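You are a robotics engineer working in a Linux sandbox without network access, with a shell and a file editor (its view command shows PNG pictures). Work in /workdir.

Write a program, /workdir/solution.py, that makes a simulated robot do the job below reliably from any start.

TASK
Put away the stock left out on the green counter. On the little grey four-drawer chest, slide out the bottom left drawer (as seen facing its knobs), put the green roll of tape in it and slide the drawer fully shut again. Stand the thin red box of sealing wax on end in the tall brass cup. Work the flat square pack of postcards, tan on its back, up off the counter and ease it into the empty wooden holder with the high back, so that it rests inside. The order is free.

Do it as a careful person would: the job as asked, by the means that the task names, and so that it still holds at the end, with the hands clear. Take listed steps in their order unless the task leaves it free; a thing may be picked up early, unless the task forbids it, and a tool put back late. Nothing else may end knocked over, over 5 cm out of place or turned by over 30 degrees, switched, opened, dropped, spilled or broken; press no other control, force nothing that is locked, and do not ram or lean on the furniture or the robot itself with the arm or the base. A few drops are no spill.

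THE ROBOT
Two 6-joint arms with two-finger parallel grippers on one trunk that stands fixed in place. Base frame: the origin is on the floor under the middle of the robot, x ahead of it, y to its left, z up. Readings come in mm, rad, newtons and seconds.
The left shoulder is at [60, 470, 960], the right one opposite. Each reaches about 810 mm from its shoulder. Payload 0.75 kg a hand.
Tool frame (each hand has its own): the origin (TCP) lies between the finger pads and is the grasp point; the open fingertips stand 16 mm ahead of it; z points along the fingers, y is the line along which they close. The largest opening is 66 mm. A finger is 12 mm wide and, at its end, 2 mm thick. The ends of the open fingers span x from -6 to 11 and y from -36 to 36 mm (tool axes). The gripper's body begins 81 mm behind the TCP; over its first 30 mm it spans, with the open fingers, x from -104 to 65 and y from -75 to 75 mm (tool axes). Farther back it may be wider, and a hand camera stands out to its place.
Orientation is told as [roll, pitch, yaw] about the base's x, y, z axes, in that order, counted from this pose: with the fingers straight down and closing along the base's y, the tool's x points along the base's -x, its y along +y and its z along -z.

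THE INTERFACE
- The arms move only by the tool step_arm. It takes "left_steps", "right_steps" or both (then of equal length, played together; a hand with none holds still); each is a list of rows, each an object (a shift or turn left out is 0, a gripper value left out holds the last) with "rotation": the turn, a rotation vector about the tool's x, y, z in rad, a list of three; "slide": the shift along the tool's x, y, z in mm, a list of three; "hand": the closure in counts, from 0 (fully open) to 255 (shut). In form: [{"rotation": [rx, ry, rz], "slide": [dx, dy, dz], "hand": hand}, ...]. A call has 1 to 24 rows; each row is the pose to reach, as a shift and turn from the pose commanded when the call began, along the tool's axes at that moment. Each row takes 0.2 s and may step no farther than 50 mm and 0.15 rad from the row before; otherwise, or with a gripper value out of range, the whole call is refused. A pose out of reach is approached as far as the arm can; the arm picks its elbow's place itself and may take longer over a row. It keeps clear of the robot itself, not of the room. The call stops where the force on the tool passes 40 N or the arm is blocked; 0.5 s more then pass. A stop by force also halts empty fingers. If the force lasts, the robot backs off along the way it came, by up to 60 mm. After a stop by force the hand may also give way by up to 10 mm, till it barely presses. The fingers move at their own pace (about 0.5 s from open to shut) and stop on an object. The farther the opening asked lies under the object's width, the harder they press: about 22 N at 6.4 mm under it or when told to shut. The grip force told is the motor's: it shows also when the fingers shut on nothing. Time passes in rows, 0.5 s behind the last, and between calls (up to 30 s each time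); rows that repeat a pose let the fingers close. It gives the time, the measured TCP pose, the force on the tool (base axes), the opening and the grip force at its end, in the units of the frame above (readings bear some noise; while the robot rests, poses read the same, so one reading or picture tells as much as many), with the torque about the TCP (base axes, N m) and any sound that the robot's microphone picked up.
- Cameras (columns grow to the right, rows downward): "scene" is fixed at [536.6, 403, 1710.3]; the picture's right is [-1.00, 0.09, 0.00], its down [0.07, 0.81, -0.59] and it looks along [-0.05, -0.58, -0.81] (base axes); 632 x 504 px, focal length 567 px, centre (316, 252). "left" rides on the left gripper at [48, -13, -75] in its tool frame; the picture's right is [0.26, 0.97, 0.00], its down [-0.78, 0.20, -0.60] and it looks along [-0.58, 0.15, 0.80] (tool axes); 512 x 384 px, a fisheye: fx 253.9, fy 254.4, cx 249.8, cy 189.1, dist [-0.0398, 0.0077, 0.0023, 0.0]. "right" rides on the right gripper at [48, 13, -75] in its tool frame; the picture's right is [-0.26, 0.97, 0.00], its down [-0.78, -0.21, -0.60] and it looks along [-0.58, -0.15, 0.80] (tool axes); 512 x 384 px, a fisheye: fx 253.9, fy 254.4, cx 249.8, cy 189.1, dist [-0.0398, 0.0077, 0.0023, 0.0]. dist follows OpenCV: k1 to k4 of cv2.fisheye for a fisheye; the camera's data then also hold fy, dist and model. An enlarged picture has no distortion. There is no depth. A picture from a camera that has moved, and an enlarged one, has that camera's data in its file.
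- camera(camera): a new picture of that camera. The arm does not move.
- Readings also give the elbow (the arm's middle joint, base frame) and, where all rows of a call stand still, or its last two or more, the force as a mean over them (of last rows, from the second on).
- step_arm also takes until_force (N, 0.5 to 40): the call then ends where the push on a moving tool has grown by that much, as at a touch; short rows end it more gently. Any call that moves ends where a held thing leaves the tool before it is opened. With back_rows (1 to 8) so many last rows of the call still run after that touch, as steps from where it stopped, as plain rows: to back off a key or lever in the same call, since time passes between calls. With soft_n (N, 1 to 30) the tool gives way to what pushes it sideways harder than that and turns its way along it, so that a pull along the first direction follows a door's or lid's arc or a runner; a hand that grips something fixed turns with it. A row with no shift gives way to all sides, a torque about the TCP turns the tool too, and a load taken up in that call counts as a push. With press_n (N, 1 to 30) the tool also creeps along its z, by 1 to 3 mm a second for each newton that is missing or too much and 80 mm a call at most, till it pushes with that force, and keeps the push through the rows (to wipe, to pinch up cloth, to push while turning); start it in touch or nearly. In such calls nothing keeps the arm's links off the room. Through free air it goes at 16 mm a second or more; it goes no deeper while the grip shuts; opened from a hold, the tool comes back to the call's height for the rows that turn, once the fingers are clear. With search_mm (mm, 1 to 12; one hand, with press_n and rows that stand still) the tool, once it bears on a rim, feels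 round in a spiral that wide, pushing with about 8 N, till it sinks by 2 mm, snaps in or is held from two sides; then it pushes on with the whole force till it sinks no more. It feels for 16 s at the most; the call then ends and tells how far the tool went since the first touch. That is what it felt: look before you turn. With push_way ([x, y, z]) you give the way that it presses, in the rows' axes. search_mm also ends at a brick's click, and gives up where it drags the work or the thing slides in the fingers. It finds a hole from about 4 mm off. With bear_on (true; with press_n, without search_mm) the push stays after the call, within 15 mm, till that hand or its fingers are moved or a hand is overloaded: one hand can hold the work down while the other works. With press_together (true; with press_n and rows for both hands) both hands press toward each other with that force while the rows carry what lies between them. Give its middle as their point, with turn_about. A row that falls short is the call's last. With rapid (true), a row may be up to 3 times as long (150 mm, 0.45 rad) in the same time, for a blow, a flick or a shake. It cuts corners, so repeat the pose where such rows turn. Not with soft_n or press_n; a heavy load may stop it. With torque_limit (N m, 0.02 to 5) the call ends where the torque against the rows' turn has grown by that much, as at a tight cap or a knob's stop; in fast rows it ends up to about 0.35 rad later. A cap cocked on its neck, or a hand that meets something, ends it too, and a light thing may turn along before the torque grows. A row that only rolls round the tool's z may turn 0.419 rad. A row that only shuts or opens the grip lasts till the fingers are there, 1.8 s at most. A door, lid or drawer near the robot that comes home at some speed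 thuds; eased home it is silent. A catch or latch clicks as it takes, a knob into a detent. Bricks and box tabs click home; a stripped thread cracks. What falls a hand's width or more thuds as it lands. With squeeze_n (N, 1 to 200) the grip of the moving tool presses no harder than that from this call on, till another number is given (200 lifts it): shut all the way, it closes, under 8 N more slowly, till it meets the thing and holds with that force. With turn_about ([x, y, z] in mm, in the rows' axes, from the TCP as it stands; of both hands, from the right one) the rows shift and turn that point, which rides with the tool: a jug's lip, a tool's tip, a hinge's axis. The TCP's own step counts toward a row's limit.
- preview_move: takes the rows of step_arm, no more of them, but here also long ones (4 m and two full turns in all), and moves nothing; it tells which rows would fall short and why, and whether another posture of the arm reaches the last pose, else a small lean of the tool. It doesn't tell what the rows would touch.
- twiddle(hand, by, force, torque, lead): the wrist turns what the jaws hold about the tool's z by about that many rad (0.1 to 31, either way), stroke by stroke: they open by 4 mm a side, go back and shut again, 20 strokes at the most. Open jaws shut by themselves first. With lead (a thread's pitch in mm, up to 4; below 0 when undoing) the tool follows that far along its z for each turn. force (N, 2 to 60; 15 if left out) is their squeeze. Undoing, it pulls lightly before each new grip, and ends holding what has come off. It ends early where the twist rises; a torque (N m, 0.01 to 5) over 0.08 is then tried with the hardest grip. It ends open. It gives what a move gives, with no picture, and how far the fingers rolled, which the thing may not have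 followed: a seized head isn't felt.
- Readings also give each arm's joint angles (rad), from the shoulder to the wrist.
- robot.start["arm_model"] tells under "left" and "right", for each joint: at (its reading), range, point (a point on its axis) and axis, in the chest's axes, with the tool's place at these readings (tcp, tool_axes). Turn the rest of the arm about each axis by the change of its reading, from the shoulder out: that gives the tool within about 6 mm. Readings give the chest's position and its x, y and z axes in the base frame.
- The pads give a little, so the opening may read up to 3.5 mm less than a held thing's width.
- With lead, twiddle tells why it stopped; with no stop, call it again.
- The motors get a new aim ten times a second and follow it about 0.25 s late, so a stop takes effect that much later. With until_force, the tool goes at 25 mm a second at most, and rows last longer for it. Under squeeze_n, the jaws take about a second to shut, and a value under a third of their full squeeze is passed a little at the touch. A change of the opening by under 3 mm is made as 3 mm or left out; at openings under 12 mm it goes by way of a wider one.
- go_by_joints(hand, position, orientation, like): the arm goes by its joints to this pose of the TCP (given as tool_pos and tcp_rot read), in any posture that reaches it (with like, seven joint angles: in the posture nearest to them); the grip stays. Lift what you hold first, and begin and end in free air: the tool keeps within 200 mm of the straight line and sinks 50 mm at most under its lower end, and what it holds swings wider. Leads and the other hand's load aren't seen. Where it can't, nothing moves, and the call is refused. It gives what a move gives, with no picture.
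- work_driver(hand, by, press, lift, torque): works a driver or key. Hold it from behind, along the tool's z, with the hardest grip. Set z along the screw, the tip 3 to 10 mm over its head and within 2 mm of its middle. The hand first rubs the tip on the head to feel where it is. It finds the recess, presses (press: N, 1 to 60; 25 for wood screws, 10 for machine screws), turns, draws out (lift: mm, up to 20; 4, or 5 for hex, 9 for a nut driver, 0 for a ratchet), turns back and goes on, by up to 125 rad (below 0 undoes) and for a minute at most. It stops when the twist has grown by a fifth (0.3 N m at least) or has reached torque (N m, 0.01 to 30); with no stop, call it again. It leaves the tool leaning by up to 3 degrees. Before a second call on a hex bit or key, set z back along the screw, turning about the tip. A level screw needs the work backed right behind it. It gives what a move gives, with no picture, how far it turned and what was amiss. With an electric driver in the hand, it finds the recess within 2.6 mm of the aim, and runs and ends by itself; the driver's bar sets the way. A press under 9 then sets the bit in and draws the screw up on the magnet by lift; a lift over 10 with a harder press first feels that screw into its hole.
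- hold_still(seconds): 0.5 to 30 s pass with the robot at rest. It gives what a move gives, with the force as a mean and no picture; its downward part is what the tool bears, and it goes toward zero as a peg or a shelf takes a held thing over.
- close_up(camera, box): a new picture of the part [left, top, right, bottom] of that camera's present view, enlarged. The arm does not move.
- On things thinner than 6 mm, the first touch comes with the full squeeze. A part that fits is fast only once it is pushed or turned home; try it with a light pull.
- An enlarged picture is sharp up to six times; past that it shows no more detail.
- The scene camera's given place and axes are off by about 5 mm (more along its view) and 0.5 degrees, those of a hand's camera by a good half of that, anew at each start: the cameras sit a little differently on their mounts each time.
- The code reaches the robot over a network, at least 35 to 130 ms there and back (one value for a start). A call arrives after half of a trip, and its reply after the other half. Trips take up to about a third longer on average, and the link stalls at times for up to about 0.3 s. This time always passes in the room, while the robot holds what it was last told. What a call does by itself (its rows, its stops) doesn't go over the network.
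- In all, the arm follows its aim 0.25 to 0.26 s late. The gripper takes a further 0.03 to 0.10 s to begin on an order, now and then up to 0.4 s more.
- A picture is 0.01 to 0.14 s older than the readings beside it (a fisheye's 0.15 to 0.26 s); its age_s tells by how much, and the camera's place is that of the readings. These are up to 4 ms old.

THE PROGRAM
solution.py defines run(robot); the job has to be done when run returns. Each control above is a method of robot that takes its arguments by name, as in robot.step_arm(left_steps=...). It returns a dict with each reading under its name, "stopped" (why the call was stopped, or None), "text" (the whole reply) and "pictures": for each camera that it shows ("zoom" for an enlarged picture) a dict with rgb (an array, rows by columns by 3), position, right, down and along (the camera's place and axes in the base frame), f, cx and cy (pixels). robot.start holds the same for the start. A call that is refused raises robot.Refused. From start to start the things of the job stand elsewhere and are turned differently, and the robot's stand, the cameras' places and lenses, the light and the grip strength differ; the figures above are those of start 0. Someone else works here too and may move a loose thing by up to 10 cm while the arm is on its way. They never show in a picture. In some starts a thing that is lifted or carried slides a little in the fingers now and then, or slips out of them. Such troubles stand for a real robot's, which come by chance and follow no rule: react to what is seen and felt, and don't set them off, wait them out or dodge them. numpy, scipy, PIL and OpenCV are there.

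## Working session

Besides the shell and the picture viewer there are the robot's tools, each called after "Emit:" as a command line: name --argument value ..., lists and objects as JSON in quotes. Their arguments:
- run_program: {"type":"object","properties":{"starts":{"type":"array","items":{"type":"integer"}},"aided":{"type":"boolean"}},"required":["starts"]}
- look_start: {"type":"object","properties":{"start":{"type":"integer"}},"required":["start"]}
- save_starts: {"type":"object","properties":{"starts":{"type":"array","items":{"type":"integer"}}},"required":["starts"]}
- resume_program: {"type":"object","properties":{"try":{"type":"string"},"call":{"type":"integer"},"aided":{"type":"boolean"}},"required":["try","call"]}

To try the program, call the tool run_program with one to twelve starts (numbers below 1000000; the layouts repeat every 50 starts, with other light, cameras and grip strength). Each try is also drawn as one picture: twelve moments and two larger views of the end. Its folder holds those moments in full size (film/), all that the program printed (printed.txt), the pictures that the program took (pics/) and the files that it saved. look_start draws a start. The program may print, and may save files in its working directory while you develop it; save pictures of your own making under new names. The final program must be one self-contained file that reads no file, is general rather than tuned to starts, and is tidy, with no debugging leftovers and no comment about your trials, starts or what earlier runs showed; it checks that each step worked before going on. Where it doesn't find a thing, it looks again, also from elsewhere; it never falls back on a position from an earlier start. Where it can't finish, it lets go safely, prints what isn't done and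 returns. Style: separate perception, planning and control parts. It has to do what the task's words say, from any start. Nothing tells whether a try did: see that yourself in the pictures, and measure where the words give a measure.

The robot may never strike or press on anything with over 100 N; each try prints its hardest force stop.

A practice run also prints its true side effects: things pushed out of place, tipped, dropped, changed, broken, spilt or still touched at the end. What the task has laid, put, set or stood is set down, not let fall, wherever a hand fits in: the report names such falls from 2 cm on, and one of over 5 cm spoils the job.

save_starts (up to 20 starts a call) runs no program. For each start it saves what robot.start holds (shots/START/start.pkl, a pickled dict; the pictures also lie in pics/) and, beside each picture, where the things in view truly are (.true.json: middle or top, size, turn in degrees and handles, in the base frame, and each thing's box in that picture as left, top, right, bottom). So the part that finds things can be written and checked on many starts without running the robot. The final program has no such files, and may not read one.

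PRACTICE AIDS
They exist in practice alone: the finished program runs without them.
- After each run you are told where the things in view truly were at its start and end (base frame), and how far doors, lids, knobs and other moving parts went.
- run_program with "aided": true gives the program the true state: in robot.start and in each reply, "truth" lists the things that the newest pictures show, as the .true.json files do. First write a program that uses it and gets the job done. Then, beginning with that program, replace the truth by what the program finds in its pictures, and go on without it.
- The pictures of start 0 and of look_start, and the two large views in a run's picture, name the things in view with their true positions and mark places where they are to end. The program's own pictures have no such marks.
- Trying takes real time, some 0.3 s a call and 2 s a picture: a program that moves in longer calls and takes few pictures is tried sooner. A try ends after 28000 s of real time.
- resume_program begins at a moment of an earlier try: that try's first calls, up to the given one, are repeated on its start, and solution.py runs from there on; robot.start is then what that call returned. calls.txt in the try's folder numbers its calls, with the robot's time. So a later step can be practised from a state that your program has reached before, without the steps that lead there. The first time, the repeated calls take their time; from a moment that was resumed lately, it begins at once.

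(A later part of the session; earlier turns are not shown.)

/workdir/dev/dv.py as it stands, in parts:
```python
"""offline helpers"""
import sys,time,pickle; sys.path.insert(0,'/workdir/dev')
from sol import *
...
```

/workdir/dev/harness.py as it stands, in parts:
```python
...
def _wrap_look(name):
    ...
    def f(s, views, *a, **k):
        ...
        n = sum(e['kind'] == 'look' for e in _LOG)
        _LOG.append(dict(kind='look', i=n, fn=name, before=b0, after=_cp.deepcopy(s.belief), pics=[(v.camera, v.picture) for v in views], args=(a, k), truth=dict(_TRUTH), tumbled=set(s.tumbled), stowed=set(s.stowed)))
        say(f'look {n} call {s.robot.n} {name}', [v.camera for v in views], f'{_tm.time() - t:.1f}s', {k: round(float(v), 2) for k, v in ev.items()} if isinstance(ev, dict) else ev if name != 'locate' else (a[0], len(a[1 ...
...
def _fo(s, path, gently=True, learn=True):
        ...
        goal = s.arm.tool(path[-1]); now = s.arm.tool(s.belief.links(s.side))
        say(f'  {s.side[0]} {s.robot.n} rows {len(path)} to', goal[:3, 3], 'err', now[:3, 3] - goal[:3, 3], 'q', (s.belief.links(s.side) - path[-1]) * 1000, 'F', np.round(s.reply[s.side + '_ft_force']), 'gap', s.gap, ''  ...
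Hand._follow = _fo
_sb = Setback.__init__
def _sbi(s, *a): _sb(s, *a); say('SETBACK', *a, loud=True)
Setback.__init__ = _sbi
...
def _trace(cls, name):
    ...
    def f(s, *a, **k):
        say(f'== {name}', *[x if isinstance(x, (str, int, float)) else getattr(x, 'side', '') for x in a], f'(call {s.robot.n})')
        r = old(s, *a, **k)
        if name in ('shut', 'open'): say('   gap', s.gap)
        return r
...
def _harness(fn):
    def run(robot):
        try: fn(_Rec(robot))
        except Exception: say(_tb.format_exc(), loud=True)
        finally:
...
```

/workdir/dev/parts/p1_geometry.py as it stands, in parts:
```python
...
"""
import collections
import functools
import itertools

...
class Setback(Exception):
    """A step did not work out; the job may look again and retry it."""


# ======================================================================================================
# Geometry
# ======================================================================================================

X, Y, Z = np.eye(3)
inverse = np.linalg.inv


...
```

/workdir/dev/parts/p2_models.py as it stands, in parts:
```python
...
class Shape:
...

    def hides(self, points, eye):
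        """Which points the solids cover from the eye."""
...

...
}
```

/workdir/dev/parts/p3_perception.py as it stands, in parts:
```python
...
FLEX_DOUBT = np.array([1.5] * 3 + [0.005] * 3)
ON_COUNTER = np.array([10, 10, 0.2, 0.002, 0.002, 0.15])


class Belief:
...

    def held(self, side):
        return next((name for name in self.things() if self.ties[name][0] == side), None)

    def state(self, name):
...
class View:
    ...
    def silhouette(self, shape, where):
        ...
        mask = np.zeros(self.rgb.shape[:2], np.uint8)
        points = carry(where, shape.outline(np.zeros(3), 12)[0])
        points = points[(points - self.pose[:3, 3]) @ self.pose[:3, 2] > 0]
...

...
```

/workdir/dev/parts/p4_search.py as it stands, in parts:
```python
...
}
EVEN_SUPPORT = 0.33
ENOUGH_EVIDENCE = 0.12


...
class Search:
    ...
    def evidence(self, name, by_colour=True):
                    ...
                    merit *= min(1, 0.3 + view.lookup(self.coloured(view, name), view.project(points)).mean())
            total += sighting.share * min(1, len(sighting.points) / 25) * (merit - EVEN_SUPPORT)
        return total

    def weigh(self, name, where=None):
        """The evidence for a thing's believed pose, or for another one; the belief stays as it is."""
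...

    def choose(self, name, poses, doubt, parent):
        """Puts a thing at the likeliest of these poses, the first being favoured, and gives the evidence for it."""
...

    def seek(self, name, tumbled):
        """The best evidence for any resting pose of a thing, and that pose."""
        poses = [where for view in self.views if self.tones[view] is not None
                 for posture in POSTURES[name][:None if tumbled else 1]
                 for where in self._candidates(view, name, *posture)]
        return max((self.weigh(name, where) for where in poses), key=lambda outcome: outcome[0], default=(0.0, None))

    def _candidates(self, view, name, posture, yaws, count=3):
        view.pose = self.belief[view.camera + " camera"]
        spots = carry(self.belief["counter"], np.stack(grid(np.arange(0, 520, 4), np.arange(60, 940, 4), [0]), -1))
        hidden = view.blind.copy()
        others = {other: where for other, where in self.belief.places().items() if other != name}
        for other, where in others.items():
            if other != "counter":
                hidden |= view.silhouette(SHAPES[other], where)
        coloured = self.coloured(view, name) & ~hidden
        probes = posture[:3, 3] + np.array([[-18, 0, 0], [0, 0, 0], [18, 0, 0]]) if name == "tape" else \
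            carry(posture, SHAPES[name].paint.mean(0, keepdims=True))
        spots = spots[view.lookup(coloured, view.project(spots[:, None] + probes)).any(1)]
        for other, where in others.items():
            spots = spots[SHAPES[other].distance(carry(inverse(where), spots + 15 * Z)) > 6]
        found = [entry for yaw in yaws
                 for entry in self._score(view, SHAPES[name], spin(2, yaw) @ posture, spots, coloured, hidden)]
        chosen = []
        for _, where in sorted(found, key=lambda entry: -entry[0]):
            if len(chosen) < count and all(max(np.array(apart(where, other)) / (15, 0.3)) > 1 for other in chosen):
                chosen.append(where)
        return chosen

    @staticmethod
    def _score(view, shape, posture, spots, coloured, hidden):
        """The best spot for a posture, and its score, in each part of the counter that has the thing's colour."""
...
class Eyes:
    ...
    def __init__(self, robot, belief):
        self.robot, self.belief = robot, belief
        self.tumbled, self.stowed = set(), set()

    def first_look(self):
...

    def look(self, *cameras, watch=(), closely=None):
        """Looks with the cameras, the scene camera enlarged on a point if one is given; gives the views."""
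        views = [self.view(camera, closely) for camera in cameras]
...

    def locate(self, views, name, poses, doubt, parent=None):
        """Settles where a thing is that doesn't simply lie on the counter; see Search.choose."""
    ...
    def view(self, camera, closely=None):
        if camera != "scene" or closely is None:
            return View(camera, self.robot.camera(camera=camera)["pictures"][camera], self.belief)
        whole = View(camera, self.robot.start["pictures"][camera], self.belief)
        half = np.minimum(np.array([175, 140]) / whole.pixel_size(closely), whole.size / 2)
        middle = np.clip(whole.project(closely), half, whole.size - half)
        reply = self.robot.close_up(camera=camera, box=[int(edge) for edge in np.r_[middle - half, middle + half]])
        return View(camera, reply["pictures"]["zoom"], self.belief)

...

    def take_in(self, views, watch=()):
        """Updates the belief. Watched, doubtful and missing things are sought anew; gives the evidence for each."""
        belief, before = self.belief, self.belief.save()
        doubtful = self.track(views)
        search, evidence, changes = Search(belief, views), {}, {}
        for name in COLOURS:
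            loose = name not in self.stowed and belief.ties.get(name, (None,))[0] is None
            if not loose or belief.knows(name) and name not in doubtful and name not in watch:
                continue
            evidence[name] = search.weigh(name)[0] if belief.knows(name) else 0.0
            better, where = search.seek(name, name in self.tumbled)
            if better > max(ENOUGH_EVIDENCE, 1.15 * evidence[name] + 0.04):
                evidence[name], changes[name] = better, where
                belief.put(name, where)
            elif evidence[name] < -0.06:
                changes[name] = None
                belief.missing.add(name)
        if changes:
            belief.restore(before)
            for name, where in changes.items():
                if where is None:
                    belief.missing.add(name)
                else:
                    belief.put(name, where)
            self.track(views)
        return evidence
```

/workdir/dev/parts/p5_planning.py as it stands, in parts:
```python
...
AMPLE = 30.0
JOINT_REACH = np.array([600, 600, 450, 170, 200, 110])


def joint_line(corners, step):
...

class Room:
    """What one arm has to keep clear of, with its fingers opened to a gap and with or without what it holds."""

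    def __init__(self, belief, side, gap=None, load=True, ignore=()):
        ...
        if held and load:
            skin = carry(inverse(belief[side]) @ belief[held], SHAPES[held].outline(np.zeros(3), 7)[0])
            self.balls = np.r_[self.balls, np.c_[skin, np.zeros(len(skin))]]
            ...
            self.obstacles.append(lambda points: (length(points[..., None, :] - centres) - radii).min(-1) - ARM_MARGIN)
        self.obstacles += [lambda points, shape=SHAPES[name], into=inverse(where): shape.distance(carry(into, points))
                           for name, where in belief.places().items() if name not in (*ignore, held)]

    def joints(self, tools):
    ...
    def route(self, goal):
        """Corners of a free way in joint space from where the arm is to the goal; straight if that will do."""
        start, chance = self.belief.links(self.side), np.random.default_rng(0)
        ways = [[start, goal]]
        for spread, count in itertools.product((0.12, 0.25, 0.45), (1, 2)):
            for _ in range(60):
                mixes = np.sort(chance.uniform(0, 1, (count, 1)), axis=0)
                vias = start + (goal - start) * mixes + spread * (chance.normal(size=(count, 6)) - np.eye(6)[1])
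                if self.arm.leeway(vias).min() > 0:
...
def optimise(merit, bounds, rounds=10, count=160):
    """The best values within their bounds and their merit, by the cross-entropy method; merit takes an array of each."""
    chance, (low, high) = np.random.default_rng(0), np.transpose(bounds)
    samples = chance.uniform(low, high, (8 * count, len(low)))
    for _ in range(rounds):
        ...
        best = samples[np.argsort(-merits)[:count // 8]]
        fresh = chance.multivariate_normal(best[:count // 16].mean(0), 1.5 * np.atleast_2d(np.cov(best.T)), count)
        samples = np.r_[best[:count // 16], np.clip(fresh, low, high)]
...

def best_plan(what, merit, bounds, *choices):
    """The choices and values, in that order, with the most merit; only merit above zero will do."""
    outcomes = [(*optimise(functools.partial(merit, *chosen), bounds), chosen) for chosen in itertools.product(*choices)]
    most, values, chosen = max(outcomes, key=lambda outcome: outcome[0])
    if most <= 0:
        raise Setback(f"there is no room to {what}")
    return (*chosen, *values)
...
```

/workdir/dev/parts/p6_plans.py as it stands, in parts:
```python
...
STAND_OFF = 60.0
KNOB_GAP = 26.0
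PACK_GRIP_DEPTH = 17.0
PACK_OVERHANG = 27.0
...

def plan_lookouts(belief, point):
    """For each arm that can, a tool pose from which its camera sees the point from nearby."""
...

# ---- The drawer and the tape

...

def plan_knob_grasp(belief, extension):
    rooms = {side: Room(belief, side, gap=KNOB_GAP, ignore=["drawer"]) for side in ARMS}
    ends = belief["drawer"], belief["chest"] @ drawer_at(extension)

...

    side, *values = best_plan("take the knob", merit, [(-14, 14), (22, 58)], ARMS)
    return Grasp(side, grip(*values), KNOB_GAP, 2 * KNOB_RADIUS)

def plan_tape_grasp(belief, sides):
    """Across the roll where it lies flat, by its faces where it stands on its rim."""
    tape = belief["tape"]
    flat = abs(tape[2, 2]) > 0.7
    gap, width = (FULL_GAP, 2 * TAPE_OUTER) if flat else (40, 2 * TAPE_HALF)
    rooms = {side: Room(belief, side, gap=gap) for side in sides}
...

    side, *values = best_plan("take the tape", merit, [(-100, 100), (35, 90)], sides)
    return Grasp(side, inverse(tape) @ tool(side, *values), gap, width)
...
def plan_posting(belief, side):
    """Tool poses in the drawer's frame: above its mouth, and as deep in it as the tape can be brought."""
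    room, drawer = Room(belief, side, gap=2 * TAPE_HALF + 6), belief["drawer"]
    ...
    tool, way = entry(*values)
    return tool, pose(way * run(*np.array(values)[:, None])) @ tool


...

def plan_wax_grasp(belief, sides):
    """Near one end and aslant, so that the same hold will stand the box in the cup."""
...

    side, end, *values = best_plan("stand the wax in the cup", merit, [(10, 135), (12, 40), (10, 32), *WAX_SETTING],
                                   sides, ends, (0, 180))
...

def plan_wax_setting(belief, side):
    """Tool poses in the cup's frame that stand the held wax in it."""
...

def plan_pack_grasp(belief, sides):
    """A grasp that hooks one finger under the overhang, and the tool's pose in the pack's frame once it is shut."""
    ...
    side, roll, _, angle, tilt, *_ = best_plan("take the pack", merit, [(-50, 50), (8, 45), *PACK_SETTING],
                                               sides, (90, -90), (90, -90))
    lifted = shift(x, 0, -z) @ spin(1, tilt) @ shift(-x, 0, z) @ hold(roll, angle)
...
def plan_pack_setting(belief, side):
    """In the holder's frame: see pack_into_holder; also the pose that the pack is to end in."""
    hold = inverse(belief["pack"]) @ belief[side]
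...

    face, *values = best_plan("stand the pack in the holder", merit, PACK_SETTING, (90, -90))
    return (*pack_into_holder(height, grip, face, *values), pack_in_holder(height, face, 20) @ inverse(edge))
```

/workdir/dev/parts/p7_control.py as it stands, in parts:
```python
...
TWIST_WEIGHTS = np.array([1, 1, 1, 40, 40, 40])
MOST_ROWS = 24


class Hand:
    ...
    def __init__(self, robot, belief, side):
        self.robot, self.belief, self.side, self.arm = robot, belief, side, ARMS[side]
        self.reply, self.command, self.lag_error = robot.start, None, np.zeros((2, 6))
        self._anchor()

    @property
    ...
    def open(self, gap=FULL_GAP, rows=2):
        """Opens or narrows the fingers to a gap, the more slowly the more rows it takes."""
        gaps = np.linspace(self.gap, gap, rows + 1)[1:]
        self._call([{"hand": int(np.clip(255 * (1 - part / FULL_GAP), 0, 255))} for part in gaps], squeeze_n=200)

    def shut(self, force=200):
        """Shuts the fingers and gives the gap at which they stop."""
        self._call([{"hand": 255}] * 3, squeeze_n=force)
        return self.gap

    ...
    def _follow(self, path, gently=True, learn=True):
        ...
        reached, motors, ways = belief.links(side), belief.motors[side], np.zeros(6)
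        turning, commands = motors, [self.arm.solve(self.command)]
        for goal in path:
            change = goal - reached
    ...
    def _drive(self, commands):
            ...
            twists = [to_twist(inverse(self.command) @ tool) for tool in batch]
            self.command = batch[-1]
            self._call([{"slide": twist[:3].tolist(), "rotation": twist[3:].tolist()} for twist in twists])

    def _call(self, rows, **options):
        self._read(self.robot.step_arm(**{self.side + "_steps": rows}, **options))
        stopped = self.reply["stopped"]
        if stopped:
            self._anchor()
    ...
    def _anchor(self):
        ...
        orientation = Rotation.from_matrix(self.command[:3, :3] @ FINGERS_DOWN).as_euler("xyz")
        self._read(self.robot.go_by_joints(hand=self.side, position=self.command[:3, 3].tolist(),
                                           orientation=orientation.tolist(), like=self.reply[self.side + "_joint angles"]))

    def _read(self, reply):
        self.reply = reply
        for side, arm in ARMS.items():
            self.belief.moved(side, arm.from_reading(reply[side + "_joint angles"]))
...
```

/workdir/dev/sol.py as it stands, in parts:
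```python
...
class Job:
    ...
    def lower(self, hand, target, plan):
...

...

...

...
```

View /tmp/a.png

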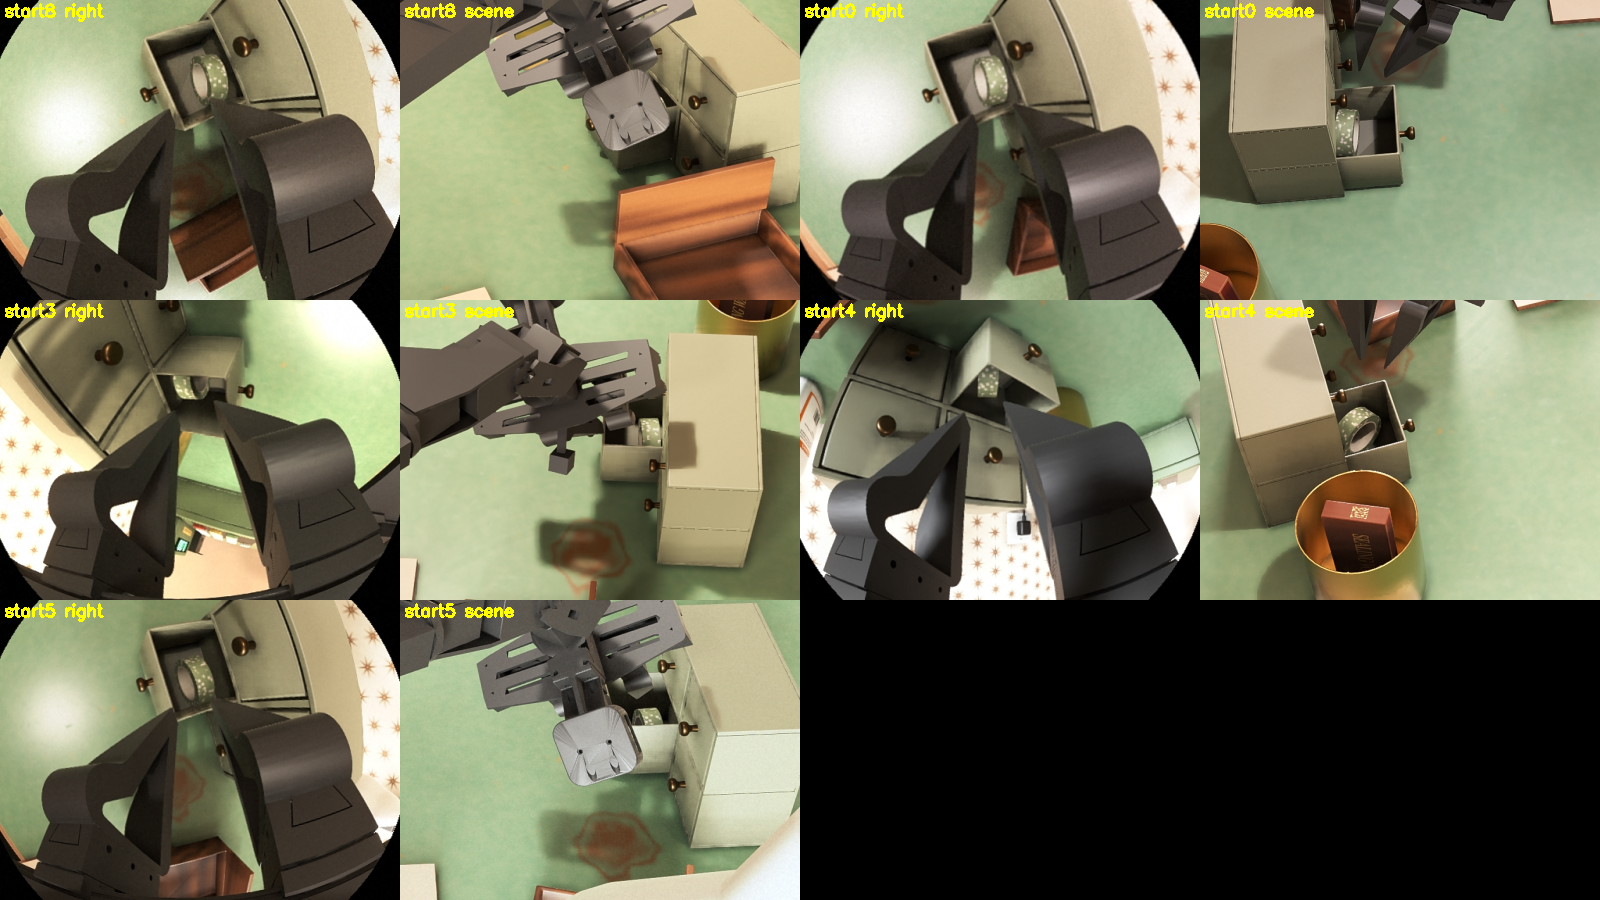

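```bash
cd /workdir/dev; python3 - <<'E'
def sub(p,*pairs):
    s=open(p).read()
    for a,b in zip(pairs[::2],pairs[1::2]):
        assert s.count(a)==1,(p,a,s.count(a))
        s=s.replace(a,b)
    open(p,'w').write(s)
open('/workdir/dev/ed.py','w').write('''def sub(p,*pairs):
    p='/workdir/dev/'+p; s=open(p).read()
    for a,b in zip(pairs[::2],pairs[1::2]):
        assert s.count(a)==1,(p,a,s.count(a))
        s=s.replace(a,b)
    open(p,'w').write(s)
def cut(p,a,b,new):
    """replace from marker a up to (not including) marker b"""
    p='/workdir/dev/'+p; s=open(p).read(); assert s.count(a)==1,(a,s.count(a))
    i=s.index(a); j=s.index(b,i) if b else len(s)
    open(p,'w').write(s[:i]+new+s[j:])
''')
E
python3 - <<'E'
import sys; sys.path.insert(0,'/workdir/dev')
from ed import *
sub('parts/p1_geometry.py','''    """A step did not work out; the job may look again and retry it."""
''','''    """A step did not work out; the job may look again and retry it."""


class NoRoom(Setback):
    """As things stand, no good way was found to do a step."""


class NotFound(Setback):
    """A thing was not found from any place."""
''')
sub('parts/p2_models.py','''    def hides(self, points, eye):''','''    @functools.cached_property
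    def skin(self):
        return self.outline(np.zeros(3), 7)[0]

    def hides(self, points, eye):''')
sub('parts/p3_perception.py','''ON_COUNTER = np.array([10, 10, 0.2, 0.002, 0.002, 0.15])
''','''ON_COUNTER = np.array([10, 10, 0.2, 0.002, 0.002, 0.15])
LET_GO = np.array([4, 4, 1.5, 0.05, 0.05, 0.08])
''','''    def held(self, side):
        return next((name for name in self.things() if self.ties[name][0] == side), None)
''','''    def parent(self, name):
        return self.ties[name][0] if name in self.ties else None

    def held(self, side):
        return next((name for name in self.things() if self.parent(name) == side), None)

    def within_parent(self, name):
        return self.ties[name][1] @ from_twist(self.state(name))
''','shape.outline(np.zeros(3), 12)[0]','shape.skin')
p='parts/p4_search.py'
sub(p,'''EVEN_SUPPORT = 0.33
ENOUGH_EVIDENCE = 0.12
''','''# Where the stock belongs: the container, the height of its floor, and the x, y, yaws, tilts and turns it may rest at.
HOMES = {
    "wax": ("cup", CUP_FLOOR, range(-12, 13, 8), range(-12, 13, 8), range(0, 180, 15), (-25, 0, 25), [spin(0, 90)]),
    "tape": ("drawer", DRAWER_FLOOR, range(10, 57, 6), range(-21, 22, 7), range(0, 180, 15), (0, 90), [np.eye(4)]),
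    "pack": ("holder", HOLDER_FLOOR, (-3, 3), range(-8, 41, 4), [90], range(10, 171, 5), [np.eye(4), spin(2, 90)]),
}
EVEN_SUPPORT = 0.33
REFUTED, ENOUGH_EVIDENCE, GOOD_EVIDENCE, AMPLE_EVIDENCE = -0.06, 0.12, 0.22, 0.7
NEARBY = 140.0

# A pose in the parent's frame (None is the base), and the doubt about it; the arguments of Belief.put.
Place = collections.namedtuple("Place", "where doubt parent", defaults=(ON_COUNTER, None))


@functools.cache
def berths(name):
    """Poses, in its container's frame, in which a thing can rest on that container's floor."""
    container, floor, *ranges, turns = HOMES[name]
    x, y, yaw, tilt = grid(*ranges)
    poses = np.concatenate([shift(x, y) @ spin(2, yaw) @ spin(1, tilt) @ turned for turned in turns])
    skins = carry(poses, SHAPES[name].skin)
    lifts = floor - skins[..., 2].min(-1)
    fitting = SHAPES[container].distance(skins + lifts[:, None, None] * Z).min(-1) > -1.5
    return (shift(z=lifts) @ poses)[fitting]
''','''            total += sighting.share * min(1, len(sighting.points) / 25) * (merit - EVEN_SUPPORT)
''','''            breadth = np.linalg.eigvalsh(np.cov(view.project(sighting.points).T))[0]
            total += sighting.share * min(1, len(sighting.points) / 25) * min(1, breadth / 16) * (merit - EVEN_SUPPORT)
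''')
cut(p,'    def weigh(self, name, where=None):','    def choose(','''    def weigh(self, name, place=None):
        """The evidence for a thing's believed place, or for another, and that place refined; the belief is kept."""
        before = self.belief.save()
        if place:
            self.belief.put(name, *place)
        parent = self.belief.parent(name)
        evidence = self.evidence(name, by_colour=not parent)
        place = Place(self.belief.within_parent(name), LET_GO if parent else ON_COUNTER, parent)
        self.belief.restore(before)
        return evidence, place

''')
cut(p,'    def seek(self, name, tumbled):','    def _candidates(','''    def seek(self, name, tumbled):
        """The best evidence for any resting place of a thing, and that place; places far from the last count less."""
        belief = self.belief
        last = belief[name][:3, 3] if name in belief.ties else None
        places = [Place(where) for view in self.views if self.tones[view] is not None
                  for posture in POSTURES[name][:None if tumbled else 1]
                  for where in self._candidates(view, name, *posture)]
        if tumbled and belief.knows(HOMES[name][0]):
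            places += [place for view in self.views for place in self._berths(view, name)]
        outcomes = [(0.0, None)]
        for evidence, place in (self.weigh(name, place) for place in places):
            point = (belief[place.parent] @ place.where if place.parent else place.where)[:3, 3]
            outcomes.append((evidence - 0.15 * (last is not None and length((point - last)[:2]) > NEARBY), place))
        return max(outcomes, key=lambda outcome: outcome[0])

    def _berths(self, view, name, count=3):
        view.pose = self.belief[view.camera + " camera"]
        container = HOMES[name][0]
        frame, places = self.belief[container], self.belief.places()
        if not view.shows(carry(frame, SHAPES[container].skin)).any():
            return []
        scores = []
        for where in berths(name):
            points, ways = own_outline(view, SHAPES[name], frame @ where)
            seen = view.shows(points) & uncovered(view, points, {container: frame}, name)
            seen &= uncovered(view, points, {"chest": places["chest"]}, name) if container == "drawer" else True
            match = view.edge_match(view.project(points), view.normals(points, ways), 2.5 / view.pixel_size(frame[:3, 3]))
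            scores.append(match[seen].sum() / (seen.sum() + 0.2 * len(seen)))
        return [Place(berths(name)[best], LET_GO, container) for best in np.argsort(scores)[::-1][:count]]

''')
sub(p,'''        self.tumbled, self.stowed = set(), set()
''','''        self.tumbled = set()
''','''            seen = view.shows(points) & uncovered(view, points, {container: frame}, name)
            seen &= uncovered(view, points, {"chest": places["chest"]}, name) if container == "drawer" else True
''','''            seen = view.shows(points) & uncovered(view, points, walls, name)
''','''        frame, places = self.belief[container], self.belief.places()
''','''        frame = self.belief[container]
        walls = {part: self.belief[part] for part in (container, self.belief.parent(container)) if part}
''')
cut(p,'    def look(self, *cameras','    def locate(','''    def look(self, *cameras, closely=None):
        """Looks with the cameras, the scene camera enlarged on a point if one is given; gives the views."""
        views = [self.view(camera, closely) for camera in cameras]
        self.take_in(views)
        return views

    def look_for(self, name, *cameras, closely=None):
        """Like look, but seeks one thing all over the pictures and gives the evidence for where it then is."""
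        return self.take_in([self.view(camera, closely) for camera in cameras], [name])[name]

''')
sub(p,'''        if camera != "scene" or closely is None:
''','''        if camera != "close-up":
''','''        whole = View(camera, self.robot.start["pictures"][camera], self.belief)
''','''        whole = View("scene", self.robot.start["pictures"]["scene"], self.belief)
''','''self.robot.close_up(camera=camera, box''','''self.robot.close_up(camera="scene", box''','''View(camera, reply["pictures"]["zoom"]''','''View("scene", reply["pictures"]["zoom"]''',
'"""Looks with the cameras, the scene camera enlarged on a point if one is given; gives the views."""','"""Looks with the cameras and gives the views; "close-up" is the scene camera enlarged on a point."""')
cut(p,'    def take_in(self, views, watch=()):',None,'''    def take_in(self, views, watch=()):
        """Updates the belief. Watched, doubtful and missing things are sought anew; gives the evidence for each."""
        belief, before = self.belief, self.belief.save()
        doubtful = self.track(views)
        search, evidence, changes = Search(belief, views), {}, {}
        for name in COLOURS:
            if name not in watch and (belief.parent(name) or belief.knows(name) and name not in doubtful):
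                continue
            evidence[name], place = search.weigh(name) if name in belief.ties else (0.0, None)
            if name not in watch and belief.knows(name) and evidence[name] > REFUTED:
                continue
            enough = ENOUGH_EVIDENCE if name in watch else GOOD_EVIDENCE
            better, elsewhere = search.seek(name, name in self.tumbled)
            if better > max(enough, 1.15 * evidence[name] + 0.04):
                evidence[name], changes[name] = better, elsewhere
                belief.put(name, *elsewhere)
            elif evidence[name] > enough and name in belief.missing:
                changes[name] = place
                belief.put(name, *place)
            elif evidence[name] < REFUTED and belief.knows(name):
                changes[name] = None
                belief.missing.add(name)
        if changes:
            belief.restore(before)
            for name, place in changes.items():
                if place:
                    belief.put(name, *place)
                else:
                    belief.missing.add(name)
            self.track(views)
        return evidence


''')
p='parts/p5_planning.py'
sub(p,'''SHAPES[held].outline(np.zeros(3), 7)[0])''','SHAPES[held].skin)',
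'''        self.obstacles += [lambda points, shape=SHAPES[name], into=inverse(where): shape.distance(carry(into, points))
                           for name, where in belief.places().items() if name not in (*ignore, held)]
''','''        self.obstacles += [distance_from(belief, name) for name in belief.things() if name not in (*ignore, held)]
''','''class Room:
''','''def distance_from(belief, name):
    into = inverse(belief[name])
    return lambda points: SHAPES[name].distance(carry(into, points))


class Room:
''','''JOINT_REACH = np.array([600, 600, 450, 170, 200, 110])
''','''JOINT_REACH = np.array([600, 600, 450, 170, 200, 110])
CHANCE = np.random.default_rng(0)
''','''        start, chance = self.belief.links(self.side), np.random.default_rng(0)
''','''        start = self.belief.links(self.side)
''','np.sort(chance.uniform','np.sort(CHANCE.uniform','(chance.normal','(CHANCE.normal',
'''    chance, (low, high) = np.random.default_rng(0), np.transpose(bounds)
    samples = chance.uniform''','''    low, high = np.transpose(bounds)
    samples = CHANCE.uniform''','fresh = chance.multi','fresh = CHANCE.multi',
'''def best_plan(what, merit, bounds, *choices):
    """The choices and values, in that order, with the most merit; only merit above zero will do."""''','''def best_plan(what, merit, bounds, *choices, least=0):
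    """The choices and values, in that order, with the most merit, which has to pass the least."""''',
'''    if most <= 0:
        raise Setback(f"there is no room to {what}")''','''    if most <= least:
        raise NoRoom(f"there is no room to {what}")''')
p='parts/p6_plans.py'
cut(p,'def plan_lookouts(','# ---- The drawer and the tape','''def plan_lookout(belief, point):
    """An arm, an empty one if possible, and a tool pose from which its camera looks down on the point from nearby."""
    rooms = {side: Room(belief, side, gap=None if belief.held(side) else FULL_GAP, ignore=[OTHER[side]]) for side in ARMS}

    def tool(side, heading, pitch, distance):
        sight = pose(point) @ aim(heading_to(side, point) + heading, pitch)
        return backed(sight, distance) @ spin(1, 12) @ pose(-ARMS[side].camera[:3, 3])

    def merit(side, heading, pitch, distance):
        cost = abs(pitch - 62) / 2 + abs(heading) / 10 + distance / 15 + length(point - ARMS[side].shoulder) / 50
        return rated(rooms[side].ease(tool(side, heading, pitch, distance)), cost + 40 * bool(belief.held(side)), AMPLE)

    side, *values = best_plan("look closely", merit, [(-40, 40), (25, 75), (230, 420)], ARMS)
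    return side, tool(side, *values)


def search_spots(belief, name):
    """Points to look at when a thing is missing: where it was last, where it belongs, and all over the counter."""
    known = [other for other in (name, HOMES.get(name, [name])[0]) if other in belief.ties]
    spots = carry(belief["counter"], np.stack(grid((100, 300), (250, 450, 650, 850), [0]), -1))
    return [middle_of(belief, other) for other in dict.fromkeys(known)] + list(spots)


def middle_of(belief, name):
    return carry(belief[name], SHAPES[name].skin).mean(0)


def plan_put_down(belief, side):
    """A tool pose that lays the held thing on a free spot of the counter where the left arm can take it well."""
    name = belief.held(side)
    hold, front = inverse(belief[name]) @ belief[side], belief["counter"][0, 3]
    opened, loaded = Room(belief, side, gap=belief.gap[side] + 12, load=False), Room(belief, side, ignore=["counter"])
    taker = Room(belief, "left", gap=FULL_GAP, load=False, ignore=[name, "right"])
    bottoms = [np.eye(4), spin(0, 180)] + [spin(1, 90), spin(1, -90)] * (name == "wax")

    def laid(bottom, x, y, heading, tilt):
        level = spin(2, -azimuth((bottom @ hold)[:3, 2])) @ bottom
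        turned = spin(2, heading) @ spin(1, np.maximum(tilt, 0)) @ level
        return shift(front + x, y, COUNTER_TOP + 0.5 - carry(turned, SHAPES[name].skin)[..., 2].min(-1)) @ turned

    def merit(bottom, x, y, heading, tilt):
        thing = laid(bottom, x, y, heading, tilt)
        tool, toward = thing @ hold, heading_to("left", thing[:, :3, 3])
        ease = np.minimum(opened.ease(tool, raised(tool, 40), backed(tool, 40)) + 4, loaded.ease(tool) - 10)
        taking = backed(pose(thing[:, :3, 3]) @ aim(toward, 40), 55)
        askew = np.abs(np.sin(np.radians(azimuth(thing[:, :3, 1]) - toward))) * (name == "wax")
        handy = np.clip(taker.ease(taking, backed(taking, STAND_OFF)), -20, 20)
        return rated(ease, np.maximum(tilt, 0) + 30 * askew + (20 - handy) / 2 + abs(y - 70) / 15 + abs(x - 100) / 10)

    bounds = [(75, 130), (-250, 250), (-180, 180), (-30, 60)]
    return laid(*best_plan(f"put the {name} down", merit, bounds, bottoms)) @ hold


''')
sub(p,'def plan_knob_grasp(belief, extension):','''def drawer_extension(belief):
    return DRAWER_SHUT[0, 3] - belief.within_parent("drawer")[0, 3]


def plan_knob_grasp(belief, extension, least=0):''','''[(-14, 14), (22, 58)], ARMS)''','''[(-14, 14), (22, 58)], sides, least=least)''',
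'''    rooms = {side: Room(belief, side, gap=KNOB_GAP, ignore=["drawer"]) for side in ARMS}
''','''    sides = [side for side in ARMS if not belief.held(side)]
    rooms = {side: Room(belief, side, gap=KNOB_GAP, ignore=["drawer"]) for side in sides}
''',
'''def plan_tape_grasp(belief, sides):
    """Across the roll where it lies flat, by its faces where it stands on its rim."""
    tape = belief["tape"]
    flat = abs(tape[2, 2]) > 0.7
''','''def plan_tape_grasp(belief, least=0, any_arm=False):
    """Across the roll where it lies flat, by its faces where it stands on its rim; the right arm is to post it."""
    tape = belief["tape"]
    flat = abs(tape[2, 2]) > 0.7
    sides = list(ARMS) if any_arm else ["left" if flat else "right"]
''','[(-100, 100), (35, 90)], sides)','[(-100, 100), (35, 90)], sides, least=least)',
'''    """Tool poses in the drawer's frame: above its mouth, and as deep in it as the tape can be brought."""''','''    """Tool poses in the drawer's frame, from above its mouth to as deep in it as the tape can be brought."""''',
'''    return tool, pose(way * run(*np.array(values)[:, None])) @ tool
''','''    return pose(way * np.array([0, 0.3, 1])[:, None] * run(*np.array(values)[:, None])) @ tool
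''')
cut(p,'def plan_wax_grasp(','def plan_wax_setting(','''def wax_ends(belief):
    """Frames of the wax whose x runs along it and whose z points up, or whose x points down if it stands on end."""
    return [end for end in WAX_ENDS if (belief["wax"] @ end)[2, 2] - (belief["wax"] @ end)[2, 0] > 0.6]


def wax_gap(end):
    return min(2 * half_size(WAX_HALF, end)[1] + 28, FULL_GAP)


def wax_grip(end, roll, pitch, along, below):
    x, _, z = half_size(WAX_HALF, end)
    return shift(along - x, 0, z - np.minimum(below, 2 * z - 4)) @ aim(0, pitch, roll) @ pinch()


def wax_grasp(side, end, *grip):
    return Grasp(side, end @ wax_grip(end, *grip), wax_gap(end), 2 * half_size(WAX_HALF, end)[1])


def wax_grasp_ease(belief, side, end, hold):
    room, tool = Room(belief, side, gap=wax_gap(end)), belief["wax"] @ end @ hold
    return np.minimum(room.ease(tool) + 3, room.ease(backed(tool, STAND_OFF), raised(tool, 40)))


def plan_wax_grasp(belief, least=0):
    """Near one end and aslant, so that the same hold will stand the box in the cup."""

    def merit(side, end, roll, pitch, along, below, *setting):
        hold = wax_grip(end, roll, pitch, along, below)
        stages, cost = wax_into_cup(belief, side, hold, *setting)
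        ease = np.minimum(wax_grasp_ease(belief, side, end, hold),
                          Room(belief, side, gap=wax_gap(end) - 18, ignore=["wax"]).ease(*stages))
        overlap = np.minimum(along / np.maximum(np.cos(np.radians(pitch)), 0.01), below / np.sin(np.radians(pitch)))
        return rated(ease, cost + np.maximum(24 - overlap, 0) + np.maximum(18 - np.minimum(along, below), 0))

    return wax_grasp(*best_plan("stand the wax in the cup", merit, [(10, 135), (12, 40), (10, 32), *WAX_SETTING],
                                ["left"], wax_ends(belief), (0, 180), least=least)[:6])


def plan_wax_lift(belief):
    """From above and near the middle, only to move the box."""

    def merit(side, end, roll, pitch, along, below):
        ease = wax_grasp_ease(belief, side, end, wax_grip(end, roll, pitch, along, below))
        return rated(ease, abs(pitch - 80) / 6 + (WAX_HALF[1] - along) / 4 + (26 - below) / 3)

    return wax_grasp(*best_plan("lift the wax", merit, [(30, 90), (20, WAX_HALF[1]), (14, 26)],
                                ARMS, wax_ends(belief), (0, 180)))


''')
sub(p,'def plan_pack_grasp(belief, sides):','''def plan_pack_drag(belief):
    """An arm, and tool poses with which its fingertips draw the pack along till it juts out over the counter's front."""
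    edge = near_edge(belief["pack"])
    flat, (x, _, z) = belief["pack"] @ edge, half_size(PACK_HALF, edge)
    rooms = {side: Room(belief, side, gap=DRAG_GAP, ignore=["pack"]) for side in ARMS}
    others = [distance_from(belief, name) for name in belief.things() if name not in ("pack", "counter")]
    skin = carry(inverse(edge), SHAPES["pack"].skin)

    def packs(y):
        goal = np.stack(np.broadcast_arrays(belief["counter"][0, 3] + x - PACK_OVERHANG, y, flat[2, 3]), -1)
        return [pose(flat[:3, 3] + part * (goal - flat[:3, 3])) @ spin(2, (1 - part ** 2) * azimuth(flat[:3, 0]))
                for part in np.linspace(0, 1, 6)]

    def tools(side, y, heading, pitch):
        touch = shift(8, 0, z) @ aim(heading_to(side, flat[:3, 3]) + heading, pitch) @ pinch()
        return [pack @ touch for pack in packs(y)]

    def merit(side, y, heading, pitch):
        stages = tools(side, y, heading, pitch)
        free = np.min([distance(carry(pack, skin)).min(-1) for pack in packs(y)[1:] for distance in others], axis=0)
        ease = np.minimum(rooms[side].ease(raised(stages[0], 40), *stages), free + 3)
        return rated(ease, abs(y - flat[1, 3]) / 20 + abs(y + 190) / 15 + abs(heading) / 15 + abs(pitch - 80) / 4)

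    side, *values = best_plan("draw the pack to the edge", merit, [(-330, -60), (-70, 70), (45, 88)], ARMS)
    return side, np.array(tools(side, *values))


def plan_pack_grasp(belief, least=0):''','''                                               sides, (90, -90), (90, -90))''','''                                               ["right"], (90, -90), (90, -90), least=least)''',
'KNOB_GAP = 26.0\n','KNOB_GAP, DRAG_GAP = 26.0, 50.0\n',
'''    """In the holder's frame: see pack_into_holder; also the pose that the pack is to end in."""''','''    """In the holder's frame: see pack_into_holder."""''',
'''    face, *values = best_plan("stand the pack in the holder", merit, PACK_SETTING, (90, -90))
    return (*pack_into_holder(height, grip, face, *values), pack_in_holder(height, face, 20) @ inverse(edge))
''','''    return pack_into_holder(height, grip, *best_plan("stand the pack in the holder", merit, PACK_SETTING, (90, -90)))
''')
p='parts/p7_control.py'
sub(p,'''MOST_ROWS = 24
''','''MOST_ROWS = 24
EMPTY_GAP = 3.0
''','''        self.reply, self.command, self.lag_error = robot.start, None, np.zeros((2, 6))
''','''        self.reply, self.command, self.lag_error = robot.start, None, np.zeros((2, 6))
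        self.resting = self.gripping = False
''','''        gaps = np.linspace(self.gap, gap, rows + 1)[1:]
''','''        gaps, self.gripping = np.linspace(self.gap, gap, rows + 1)[1:], False
''','''        self._call([{"hand": 255}] * 3, squeeze_n=force)
''','''        self.gripping = True
        self._call([{"hand": 255}] * 3, squeeze_n=force)
''','''        turning, commands = motors, [self.arm.solve(self.command)]
''','''        turning, commands, self.resting = motors, [self.arm.solve(self.command)], False
''','''            self.command = batch[-1]
            self._call([{"slide": twist[:3].tolist(), "rotation": twist[3:].tolist()} for twist in twists])
''','''            self._call([{"slide": twist[:3].tolist(), "rotation": twist[3:].tolist()} for twist in twists])
            self.command = batch[-1]
            for side in ARMS:
                if self.belief.held(side) and self.belief.gap[side] < EMPTY_GAP:
                    raise Setback(f"the {self.belief.held(side)} has slipped out")
''','''        self._read(self.robot.go_by_joints(hand=self.side, position=self.command[:3, 3].tolist(),
                                           orientation=orientation.tolist(), like=self.reply[self.side + "_joint angles"]))
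''','''        try:
            self._read(self.robot.go_by_joints(hand=self.side, position=self.command[:3, 3].tolist(),
                                               orientation=orientation.tolist(), like=self.reply[self.side + "_joint angles"]))
        except self.robot.Refused:
            self.command = self.arm.tool(motors)
''')
E
cat > parts/p8_job.py <<'E'
# ======================================================================================================
# The job
# ======================================================================================================

ATTEMPTS, ROUNDS = 4, 2
GOOD_MERIT = 92
DRAG_PRESS = 4.0
NUDGED = np.array([1.5, 1.5, 0, 0, 0, 0.015])
IN_FINGERS = np.array([2, 0.5, 2, 0.015, 0.05, 0.015])
SLID_IN_FINGERS = np.array([6, 0.7, 6, 0.02, 0.12, 0.02])
ON_RUNNERS = np.array([3, 0.3, 0.3, 0.002, 0.002, 0.002])


class Job:
    """The chores. Each goes by the present state of things, so it can be taken up again after a setback."""

    def __init__(self, robot):
        self.robot, self.belief = robot, Belief(robot.start)
        self.eyes = Eyes(robot, self.belief)
        self.eyes.first_look()
        self.hands = {side: Hand(robot, self.belief, side) for side in ARMS}

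    def work(self, chores):
        """Does the chores, going over them again if need be, and gives the names of those that are left."""
        for _ in range(ROUNDS):
            left = [name for name, chore in chores.items() if not self.attempt(chore)]
            if not left:
                break
        return left

    def attempt(self, chore):
        for count in range(ATTEMPTS):
            try:
                chore()
                return True
            except (Setback, self.robot.Refused) as setback:
                print(f"Setback: {setback}.")
                self.recover(keep_hold=count % 2 == 0 and not isinstance(setback, (NoRoom, NotFound)))
                if isinstance(setback, NotFound):
                    break
        return False

    def recover(self, keep_hold):
        """Notes what was lost, gets the hands clear and, unless told to keep it, lays down what they hold."""
        for side, hand in self.hands.items():
            with contextlib.suppress(Setback, self.robot.Refused):
                if self.belief.held(side) and hand.gap < EMPTY_GAP:
                    self.give_up(self.belief.held(side))
                if hand.gripping and not self.belief.held(side):
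                    hand.open(hand.gap + 14)
                if not hand.resting:
                    self.withdraw(hand)
        for side, hand in self.hands.items():
            with contextlib.suppress(Setback, self.robot.Refused):
                if self.belief.held(side) and not keep_hold:
                    self.put_down(hand)

    # ---- Chores

    def stow_wax(self):
        belief = self.belief
        if not self.awaits("wax"):
            return
        self.find("cup")
        hand = self.holding("wax") or self.pick("wax", self.with_room("wax", plan_wax_grasp))
        self.lower(hand, "cup", lambda: plan_wax_setting(belief, hand.side))
        self.let_go(hand, hand.gap + 10)
        self.confirm(hand, "wax")

    def stow_tape(self):
        belief = self.belief
        if not self.awaits("tape"):
            return
        self.slide_drawer(DRAWER_TRAVEL)
        hand = self.holding("tape") or self.pick("tape", self.with_room("tape", plan_tape_grasp))
        if hand.gap > TAPE_OUTER + TAPE_HALF:
            hand = self.hand_over(hand)
        self.lower(hand, "drawer", lambda: plan_posting(belief, hand.side))
        self.let_go(hand, hand.gap + 6)
        self.confirm(hand, "tape")

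    def stow_pack(self):
        belief = self.belief
        if not self.awaits("pack"):
            return
        self.find("holder")
        hand = self.holding("pack") or self.peel_pack(*self.with_room("pack", plan_pack_grasp))
        self.lower(hand, "holder", lambda: plan_pack_setting(belief, hand.side)[0])
        _, gap, tipping = plan_pack_setting(belief, hand.side)
        self.let_go(hand, gap)
        hand.move(*(belief["holder"] @ tool for tool in tipping), step=3, within=None)
        self.confirm(hand, "pack")

    def shut_drawer(self):
        self.slide_drawer(0)

    def clear_hands(self):
        for side, hand in self.hands.items():
            if self.belief.held(side):
                self.put_down(hand)
        self.rest()

    # ---- Skills

    def slide_drawer(self, extension):
        belief = self.belief
        if "drawer" not in belief.ties:
            self.find("chest")
            belief.put("drawer", DRAWER_SHUT, 0.2 * ON_RUNNERS, "chest")
        if abs(drawer_extension(belief) - extension) < 3:
            return
        grasp = self.with_room("tape", lambda belief, least=0: plan_knob_grasp(belief, extension, least))
        hand = self.reach("drawer", grasp)
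        self.grip(hand, grasp, force=10)
        try:
            hand.move(belief["chest"] @ drawer_at(extension + (2 if extension else -4)) @ grasp.grip, step=3, within=None)
        finally:
            self.leave_knob(hand, grasp)
        if abs(drawer_extension(belief) - extension) >= 3:
            raise Setback("the drawer has not slid all the way")

    def leave_knob(self, hand, grasp):
        """Lets go of the knob and sees how far the drawer is out."""
        belief = self.belief
        felt = DRAWER_SHUT[0, 3] - (inverse(belief["chest"]) @ hand.tool @ inverse(grasp.grip))[0, 3]
        poses = drawer_at([np.clip(felt, 0, DRAWER_TRAVEL), *np.linspace(0, DRAWER_TRAVEL, 7)])
        belief.put("drawer", poses[0], ON_RUNNERS, "chest")
        belief.loosen("chest", NUDGED)
        hand.open(KNOB_GAP)
        hand.move(backed(hand.tool, 45), step=10, within=None)
        views = self.eyes.look(hand.side, "close-up", closely=middle_of(belief, "drawer"))
        self.eyes.locate(views, "drawer", poses, ON_RUNNERS, "chest")

    def hand_over(self, giver):
        """Passes the tape to the other hand, which takes it by its faces and so fits into the drawer with it."""
        self.rest()
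        showing, grasp = plan_handover(self.belief, giver.side)
        giver.travel(showing)
        self.check_load(giver)
        taker = self.take("tape", grasp)
        giver.open()
        giver.move(backed(giver.tool, 50), step=12, within=None)
        self.rest()
        self.check_load(taker)
        return taker

    def peel_pack(self, grasp, lifted, grip):
        """Hooks a finger under the pack's overhang, tips the pack up on its far edge and takes it by its faces."""
        hand = self.reach("pack", grasp, (35, 14))
        pack = self.belief["pack"]
        self.eyes.tumbled.add("pack")
        hand.shut(6)
        self.belief.put("pack", inverse(grip), SLID_IN_FINGERS, hand.side)
        hand.move(pack @ lifted, step=4, within=None)
        hand.shut()
        hand.move(raised(hand.tool, 25), within=None)
        self.check_load(hand)
        return hand

    def drag_pack(self):
        belief = self.belief
        planned, (side, tools) = belief["pack"], plan_pack_drag(belief)
        hand = self.hands[side]
        hand.open(DRAG_GAP)
        hand.travel(raised(tools[0], 40))
        for height in (8, -DRAG_PRESS):
            self.eyes.look(side)
            self.insist("pack", planned)
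            hand.move(raised(tools[0], height), step=3, within=2 if height > 0 else None)
        try:
            hand.move(*raised(tools[1:], -DRAG_PRESS), step=4, within=None)
        finally:
            belief.put("pack", tools[-1] @ inverse(tools[0]) @ planned)
            belief.missing.add("pack")
        hand.move(raised(tools[-1], 40), within=None)

    def with_room(self, name, plan):
        """The plan's outcome; where it finds no good way, the named thing is first moved to a handier place."""
        self.rest()
        try:
            return plan(self.belief, GOOD_MERIT)
        except NoRoom:
            if self.belief.knows(name) and not self.belief.parent(name):
                with contextlib.suppress(NoRoom):
                    self.make_handy(name)
        self.rest()
        return plan(self.belief)

    def make_handy(self, name):
        if name == "pack":
            self.drag_pack()
        else:
            grasp = plan_wax_lift(self.belief) if name == "wax" else plan_tape_grasp(self.belief, any_arm=True)
            self.put_down(self.pick(name, grasp))
        self.find(name)

    def pick(self, name, grasp):
        hand = self.take(name, grasp)
        hand.move(raised(hand.tool, 35), within=None)
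        self.check_load(hand)
        return hand

    def take(self, name, grasp):
        hand = self.reach(name, grasp)
        self.grip(hand, grasp)
        self.belief.put(name, inverse(grasp.grip), IN_FINGERS, hand.side)
        self.eyes.tumbled.add(name)
        return hand

    def reach(self, name, grasp, stops=(STAND_OFF, 22)):
        """Brings the open fingers round a thing in stages, looking at it after each."""
        belief, hand = self.belief, self.hands[grasp.side]
        planned = belief[name]
        hand.open(grasp.gap)
        hand.travel(backed(planned @ grasp.grip, stops[0]))
        for back in (*stops[1:], 0, 0):
            self.eyes.look(hand.side, *["close-up"] * (back == stops[1]), closely=planned[:3, 3])
            self.insist(name, planned)
            hand.move(backed(belief[name] @ grasp.grip, back), step=6 if back else 4, within=4 if back else 1.5)
        return hand

    def lower(self, hand, target, plan):
        """Brings a held thing through the tool poses, in the target's frame, that the plan gives."""
        belief, name = self.belief, self.belief.held(hand.side)
        self.rest()
        planned = belief[target]
        hand.travel(planned @ plan()[0])
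        self.check_load(hand, planned[:3, 3])
        self.insist(target, planned)
        stages, hold = plan(), belief.within_parent(name)
        hand.travel(belief[target] @ stages[0])
        for count, stage in enumerate(stages[1:], 2):
            self.check_load(hand, planned[:3, 3])
            self.insist(target, planned)
            slide = inverse(belief.within_parent(name)) @ hold
            if length(carry(slide, SHAPES[name].skin) - SHAPES[name].skin).max() > 9:
                raise Setback(f"the {name} has slid in the fingers")
            hand.move(belief[target] @ stage, step=4, within=2 if count < len(stages) else None)

    def put_down(self, hand):
        tool = plan_put_down(self.belief, hand.side)
        hand.travel(raised(tool, 40))
        self.check_load(hand)
        hand.move(raised(tool, 10))
        hand.move(tool, step=3, within=None)
        self.let_go(hand, hand.gap + 12)
        self.withdraw(hand)

    def let_go(self, hand, gap):
        name = self.belief.held(hand.side)
        self.belief.put(name, self.belief[name], LET_GO)
        hand.open(gap, rows=4)

    def withdraw(self, hand):
        hand.move(plan_way_out(self.belief, hand.side), within=None)

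    def rest(self):
        """Takes the empty hands out of the way."""
        for side, hand in self.hands.items():
            if not hand.resting and not self.belief.held(side):
                hand.travel(plan_rest(self.belief, side))
                hand.open()
                hand.resting = True

    # ---- Looking and checking

    def holding(self, name):
        return self.hands.get(self.belief.parent(name))

    def awaits(self, name):
        """Whether a thing is still to be put away; if so, it is held or has just been seen."""
        if not self.belief.parent(name):
            self.find(name)
        return self.belief.parent(name) != HOMES[name][0]

    def find(self, name):
        """Makes sure where a thing is: by a look over the counter, else closely, else by a search from elsewhere."""
        belief = self.belief
        spots = search_spots(belief, name)
        self.rest()
        if self.eyes.look_for(name, "scene", "close-up", *ARMS, closely=spots[0]) > AMPLE_EVIDENCE:
            return
        for spot in spots:
            if not belief.knows(name):
                self.look_closely(name, spot)
            if belief.knows(name) and self.look_closely(name, middle_of(belief, name)) > GOOD_EVIDENCE:
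                return
            belief.missing.add(name)
        raise NotFound(f"the {name} is not to be seen")

    def look_closely(self, name, point):
        side, tool = plan_lookout(self.belief, point)
        if not self.hands[OTHER[side]].resting:
            self.rest()
        self.hands[side].travel(tool)
        return self.eyes.look_for(name, side, "close-up", closely=point)

    def confirm(self, hand, name):
        """Withdraws the hand that has let go of a thing, and makes sure that the thing is in its place."""
        belief, container = self.belief, HOMES[name][0]
        self.withdraw(hand)
        belief.put(name, inverse(belief[container]) @ belief[name], LET_GO, container)
        if self.eyes.look_for(name, hand.side, "close-up", closely=middle_of(belief, name)) < GOOD_EVIDENCE:
            self.give_up(name)
        if self.awaits(name):
            raise Setback(f"the {name} is not in the {container}")

    def give_up(self, name):
        """Notes that a thing is no longer known to be where it was, but may have fallen from there."""
        where = self.belief[name]
        self.belief.put(name, shift(*where[:2, 3], COUNTER_TOP) @ POSTURES[name][0][0])
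        self.belief.missing.add(name)

    def insist(self, name, planned):
        """Breaks off an approach if a thing is no longer where it was when the approach was planned."""
        distance, angle = apart(planned, self.belief[name])
        if not self.belief.knows(name) or distance > 15 or angle > 0.15:
            raise Setback(f"the {name} has moved")

    def grip(self, hand, grasp, force=200):
        if abs(hand.shut(force) - grasp.width + 1) > 4.5:
            hand.open(grasp.gap)
            raise Setback("the fingers did not meet what they should")

    def check_load(self, hand, closely=None):
        """Sees how a held thing sits in the fingers."""
        belief, name = self.belief, self.belief.held(hand.side)
        belief.loosen(name, 0.5 * IN_FINGERS)
        views = self.eyes.look(hand.side, "close-up", closely=belief[name][:3, 3] if closely is None else closely)
        held = belief.within_parent(name)
        if self.eyes.locate(views, name, [held], IN_FINGERS, hand.side) < ENOUGH_EVIDENCE:
            swung = inverse(pinch(8)) @ spin(1, [0, -15, 15, -30, 30, -50, 50, -70, 70]) @ pinch(8) @ held
            self.eyes.locate(views, name, swung, SLID_IN_FINGERS, hand.side)


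def run(robot):
    job = Job(robot)
    chores = {"the wax in the cup": job.stow_wax, "the tape in the drawer": job.stow_tape,
              "the drawer shut": job.shut_drawer, "the postcards in the holder": job.stow_pack,
              "the hands clear": job.clear_hands}
    for name in job.work(chores):
        print(f"Not done: {name}.")
E
python3 - <<'E'
import sys; sys.path.insert(0,'/workdir/dev')
from ed import *
sub('parts/p1_geometry.py','import collections\n','import collections\nimport contextlib\n')
sub('harness.py',", stowed=set(s.stowed)","","say('SETBACK', *a, loud=True)","say('SETBACK', *a)",
"        except Exception: say(_tb.format_exc(), loud=True)","        except Exception as x: say(_tb.format_exc()); print('CRASH', repr(x))",
"        say(f'== {name}',","        if name not in ('insist', 'holding', 'rest', 'awaits', 'open', 'attempt', 'work', 'withdraw', 'grip', 'take', 'check_load'): say(f'== {name}',",
"        if name in ('shut', 'open'): say('   gap', s.gap)","        if name == 'shut': say('   gap', s.gap)",
"""'q', (s.belief.links(s.side) - path[-1]) * 1000, """,'')
E
python3 build.py harness main; cat > /tmp/d4.py <<'E'
from dv import *
for n in HOMES: t=time.time(); print(n,len(berths(n)),time.time()-t)
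E
./py /tmp/d4.py
```

```text
wax 576 0.01177668571472168
tape 1332 0.049475908279418945
pack 1274 0.09682965278625488
```

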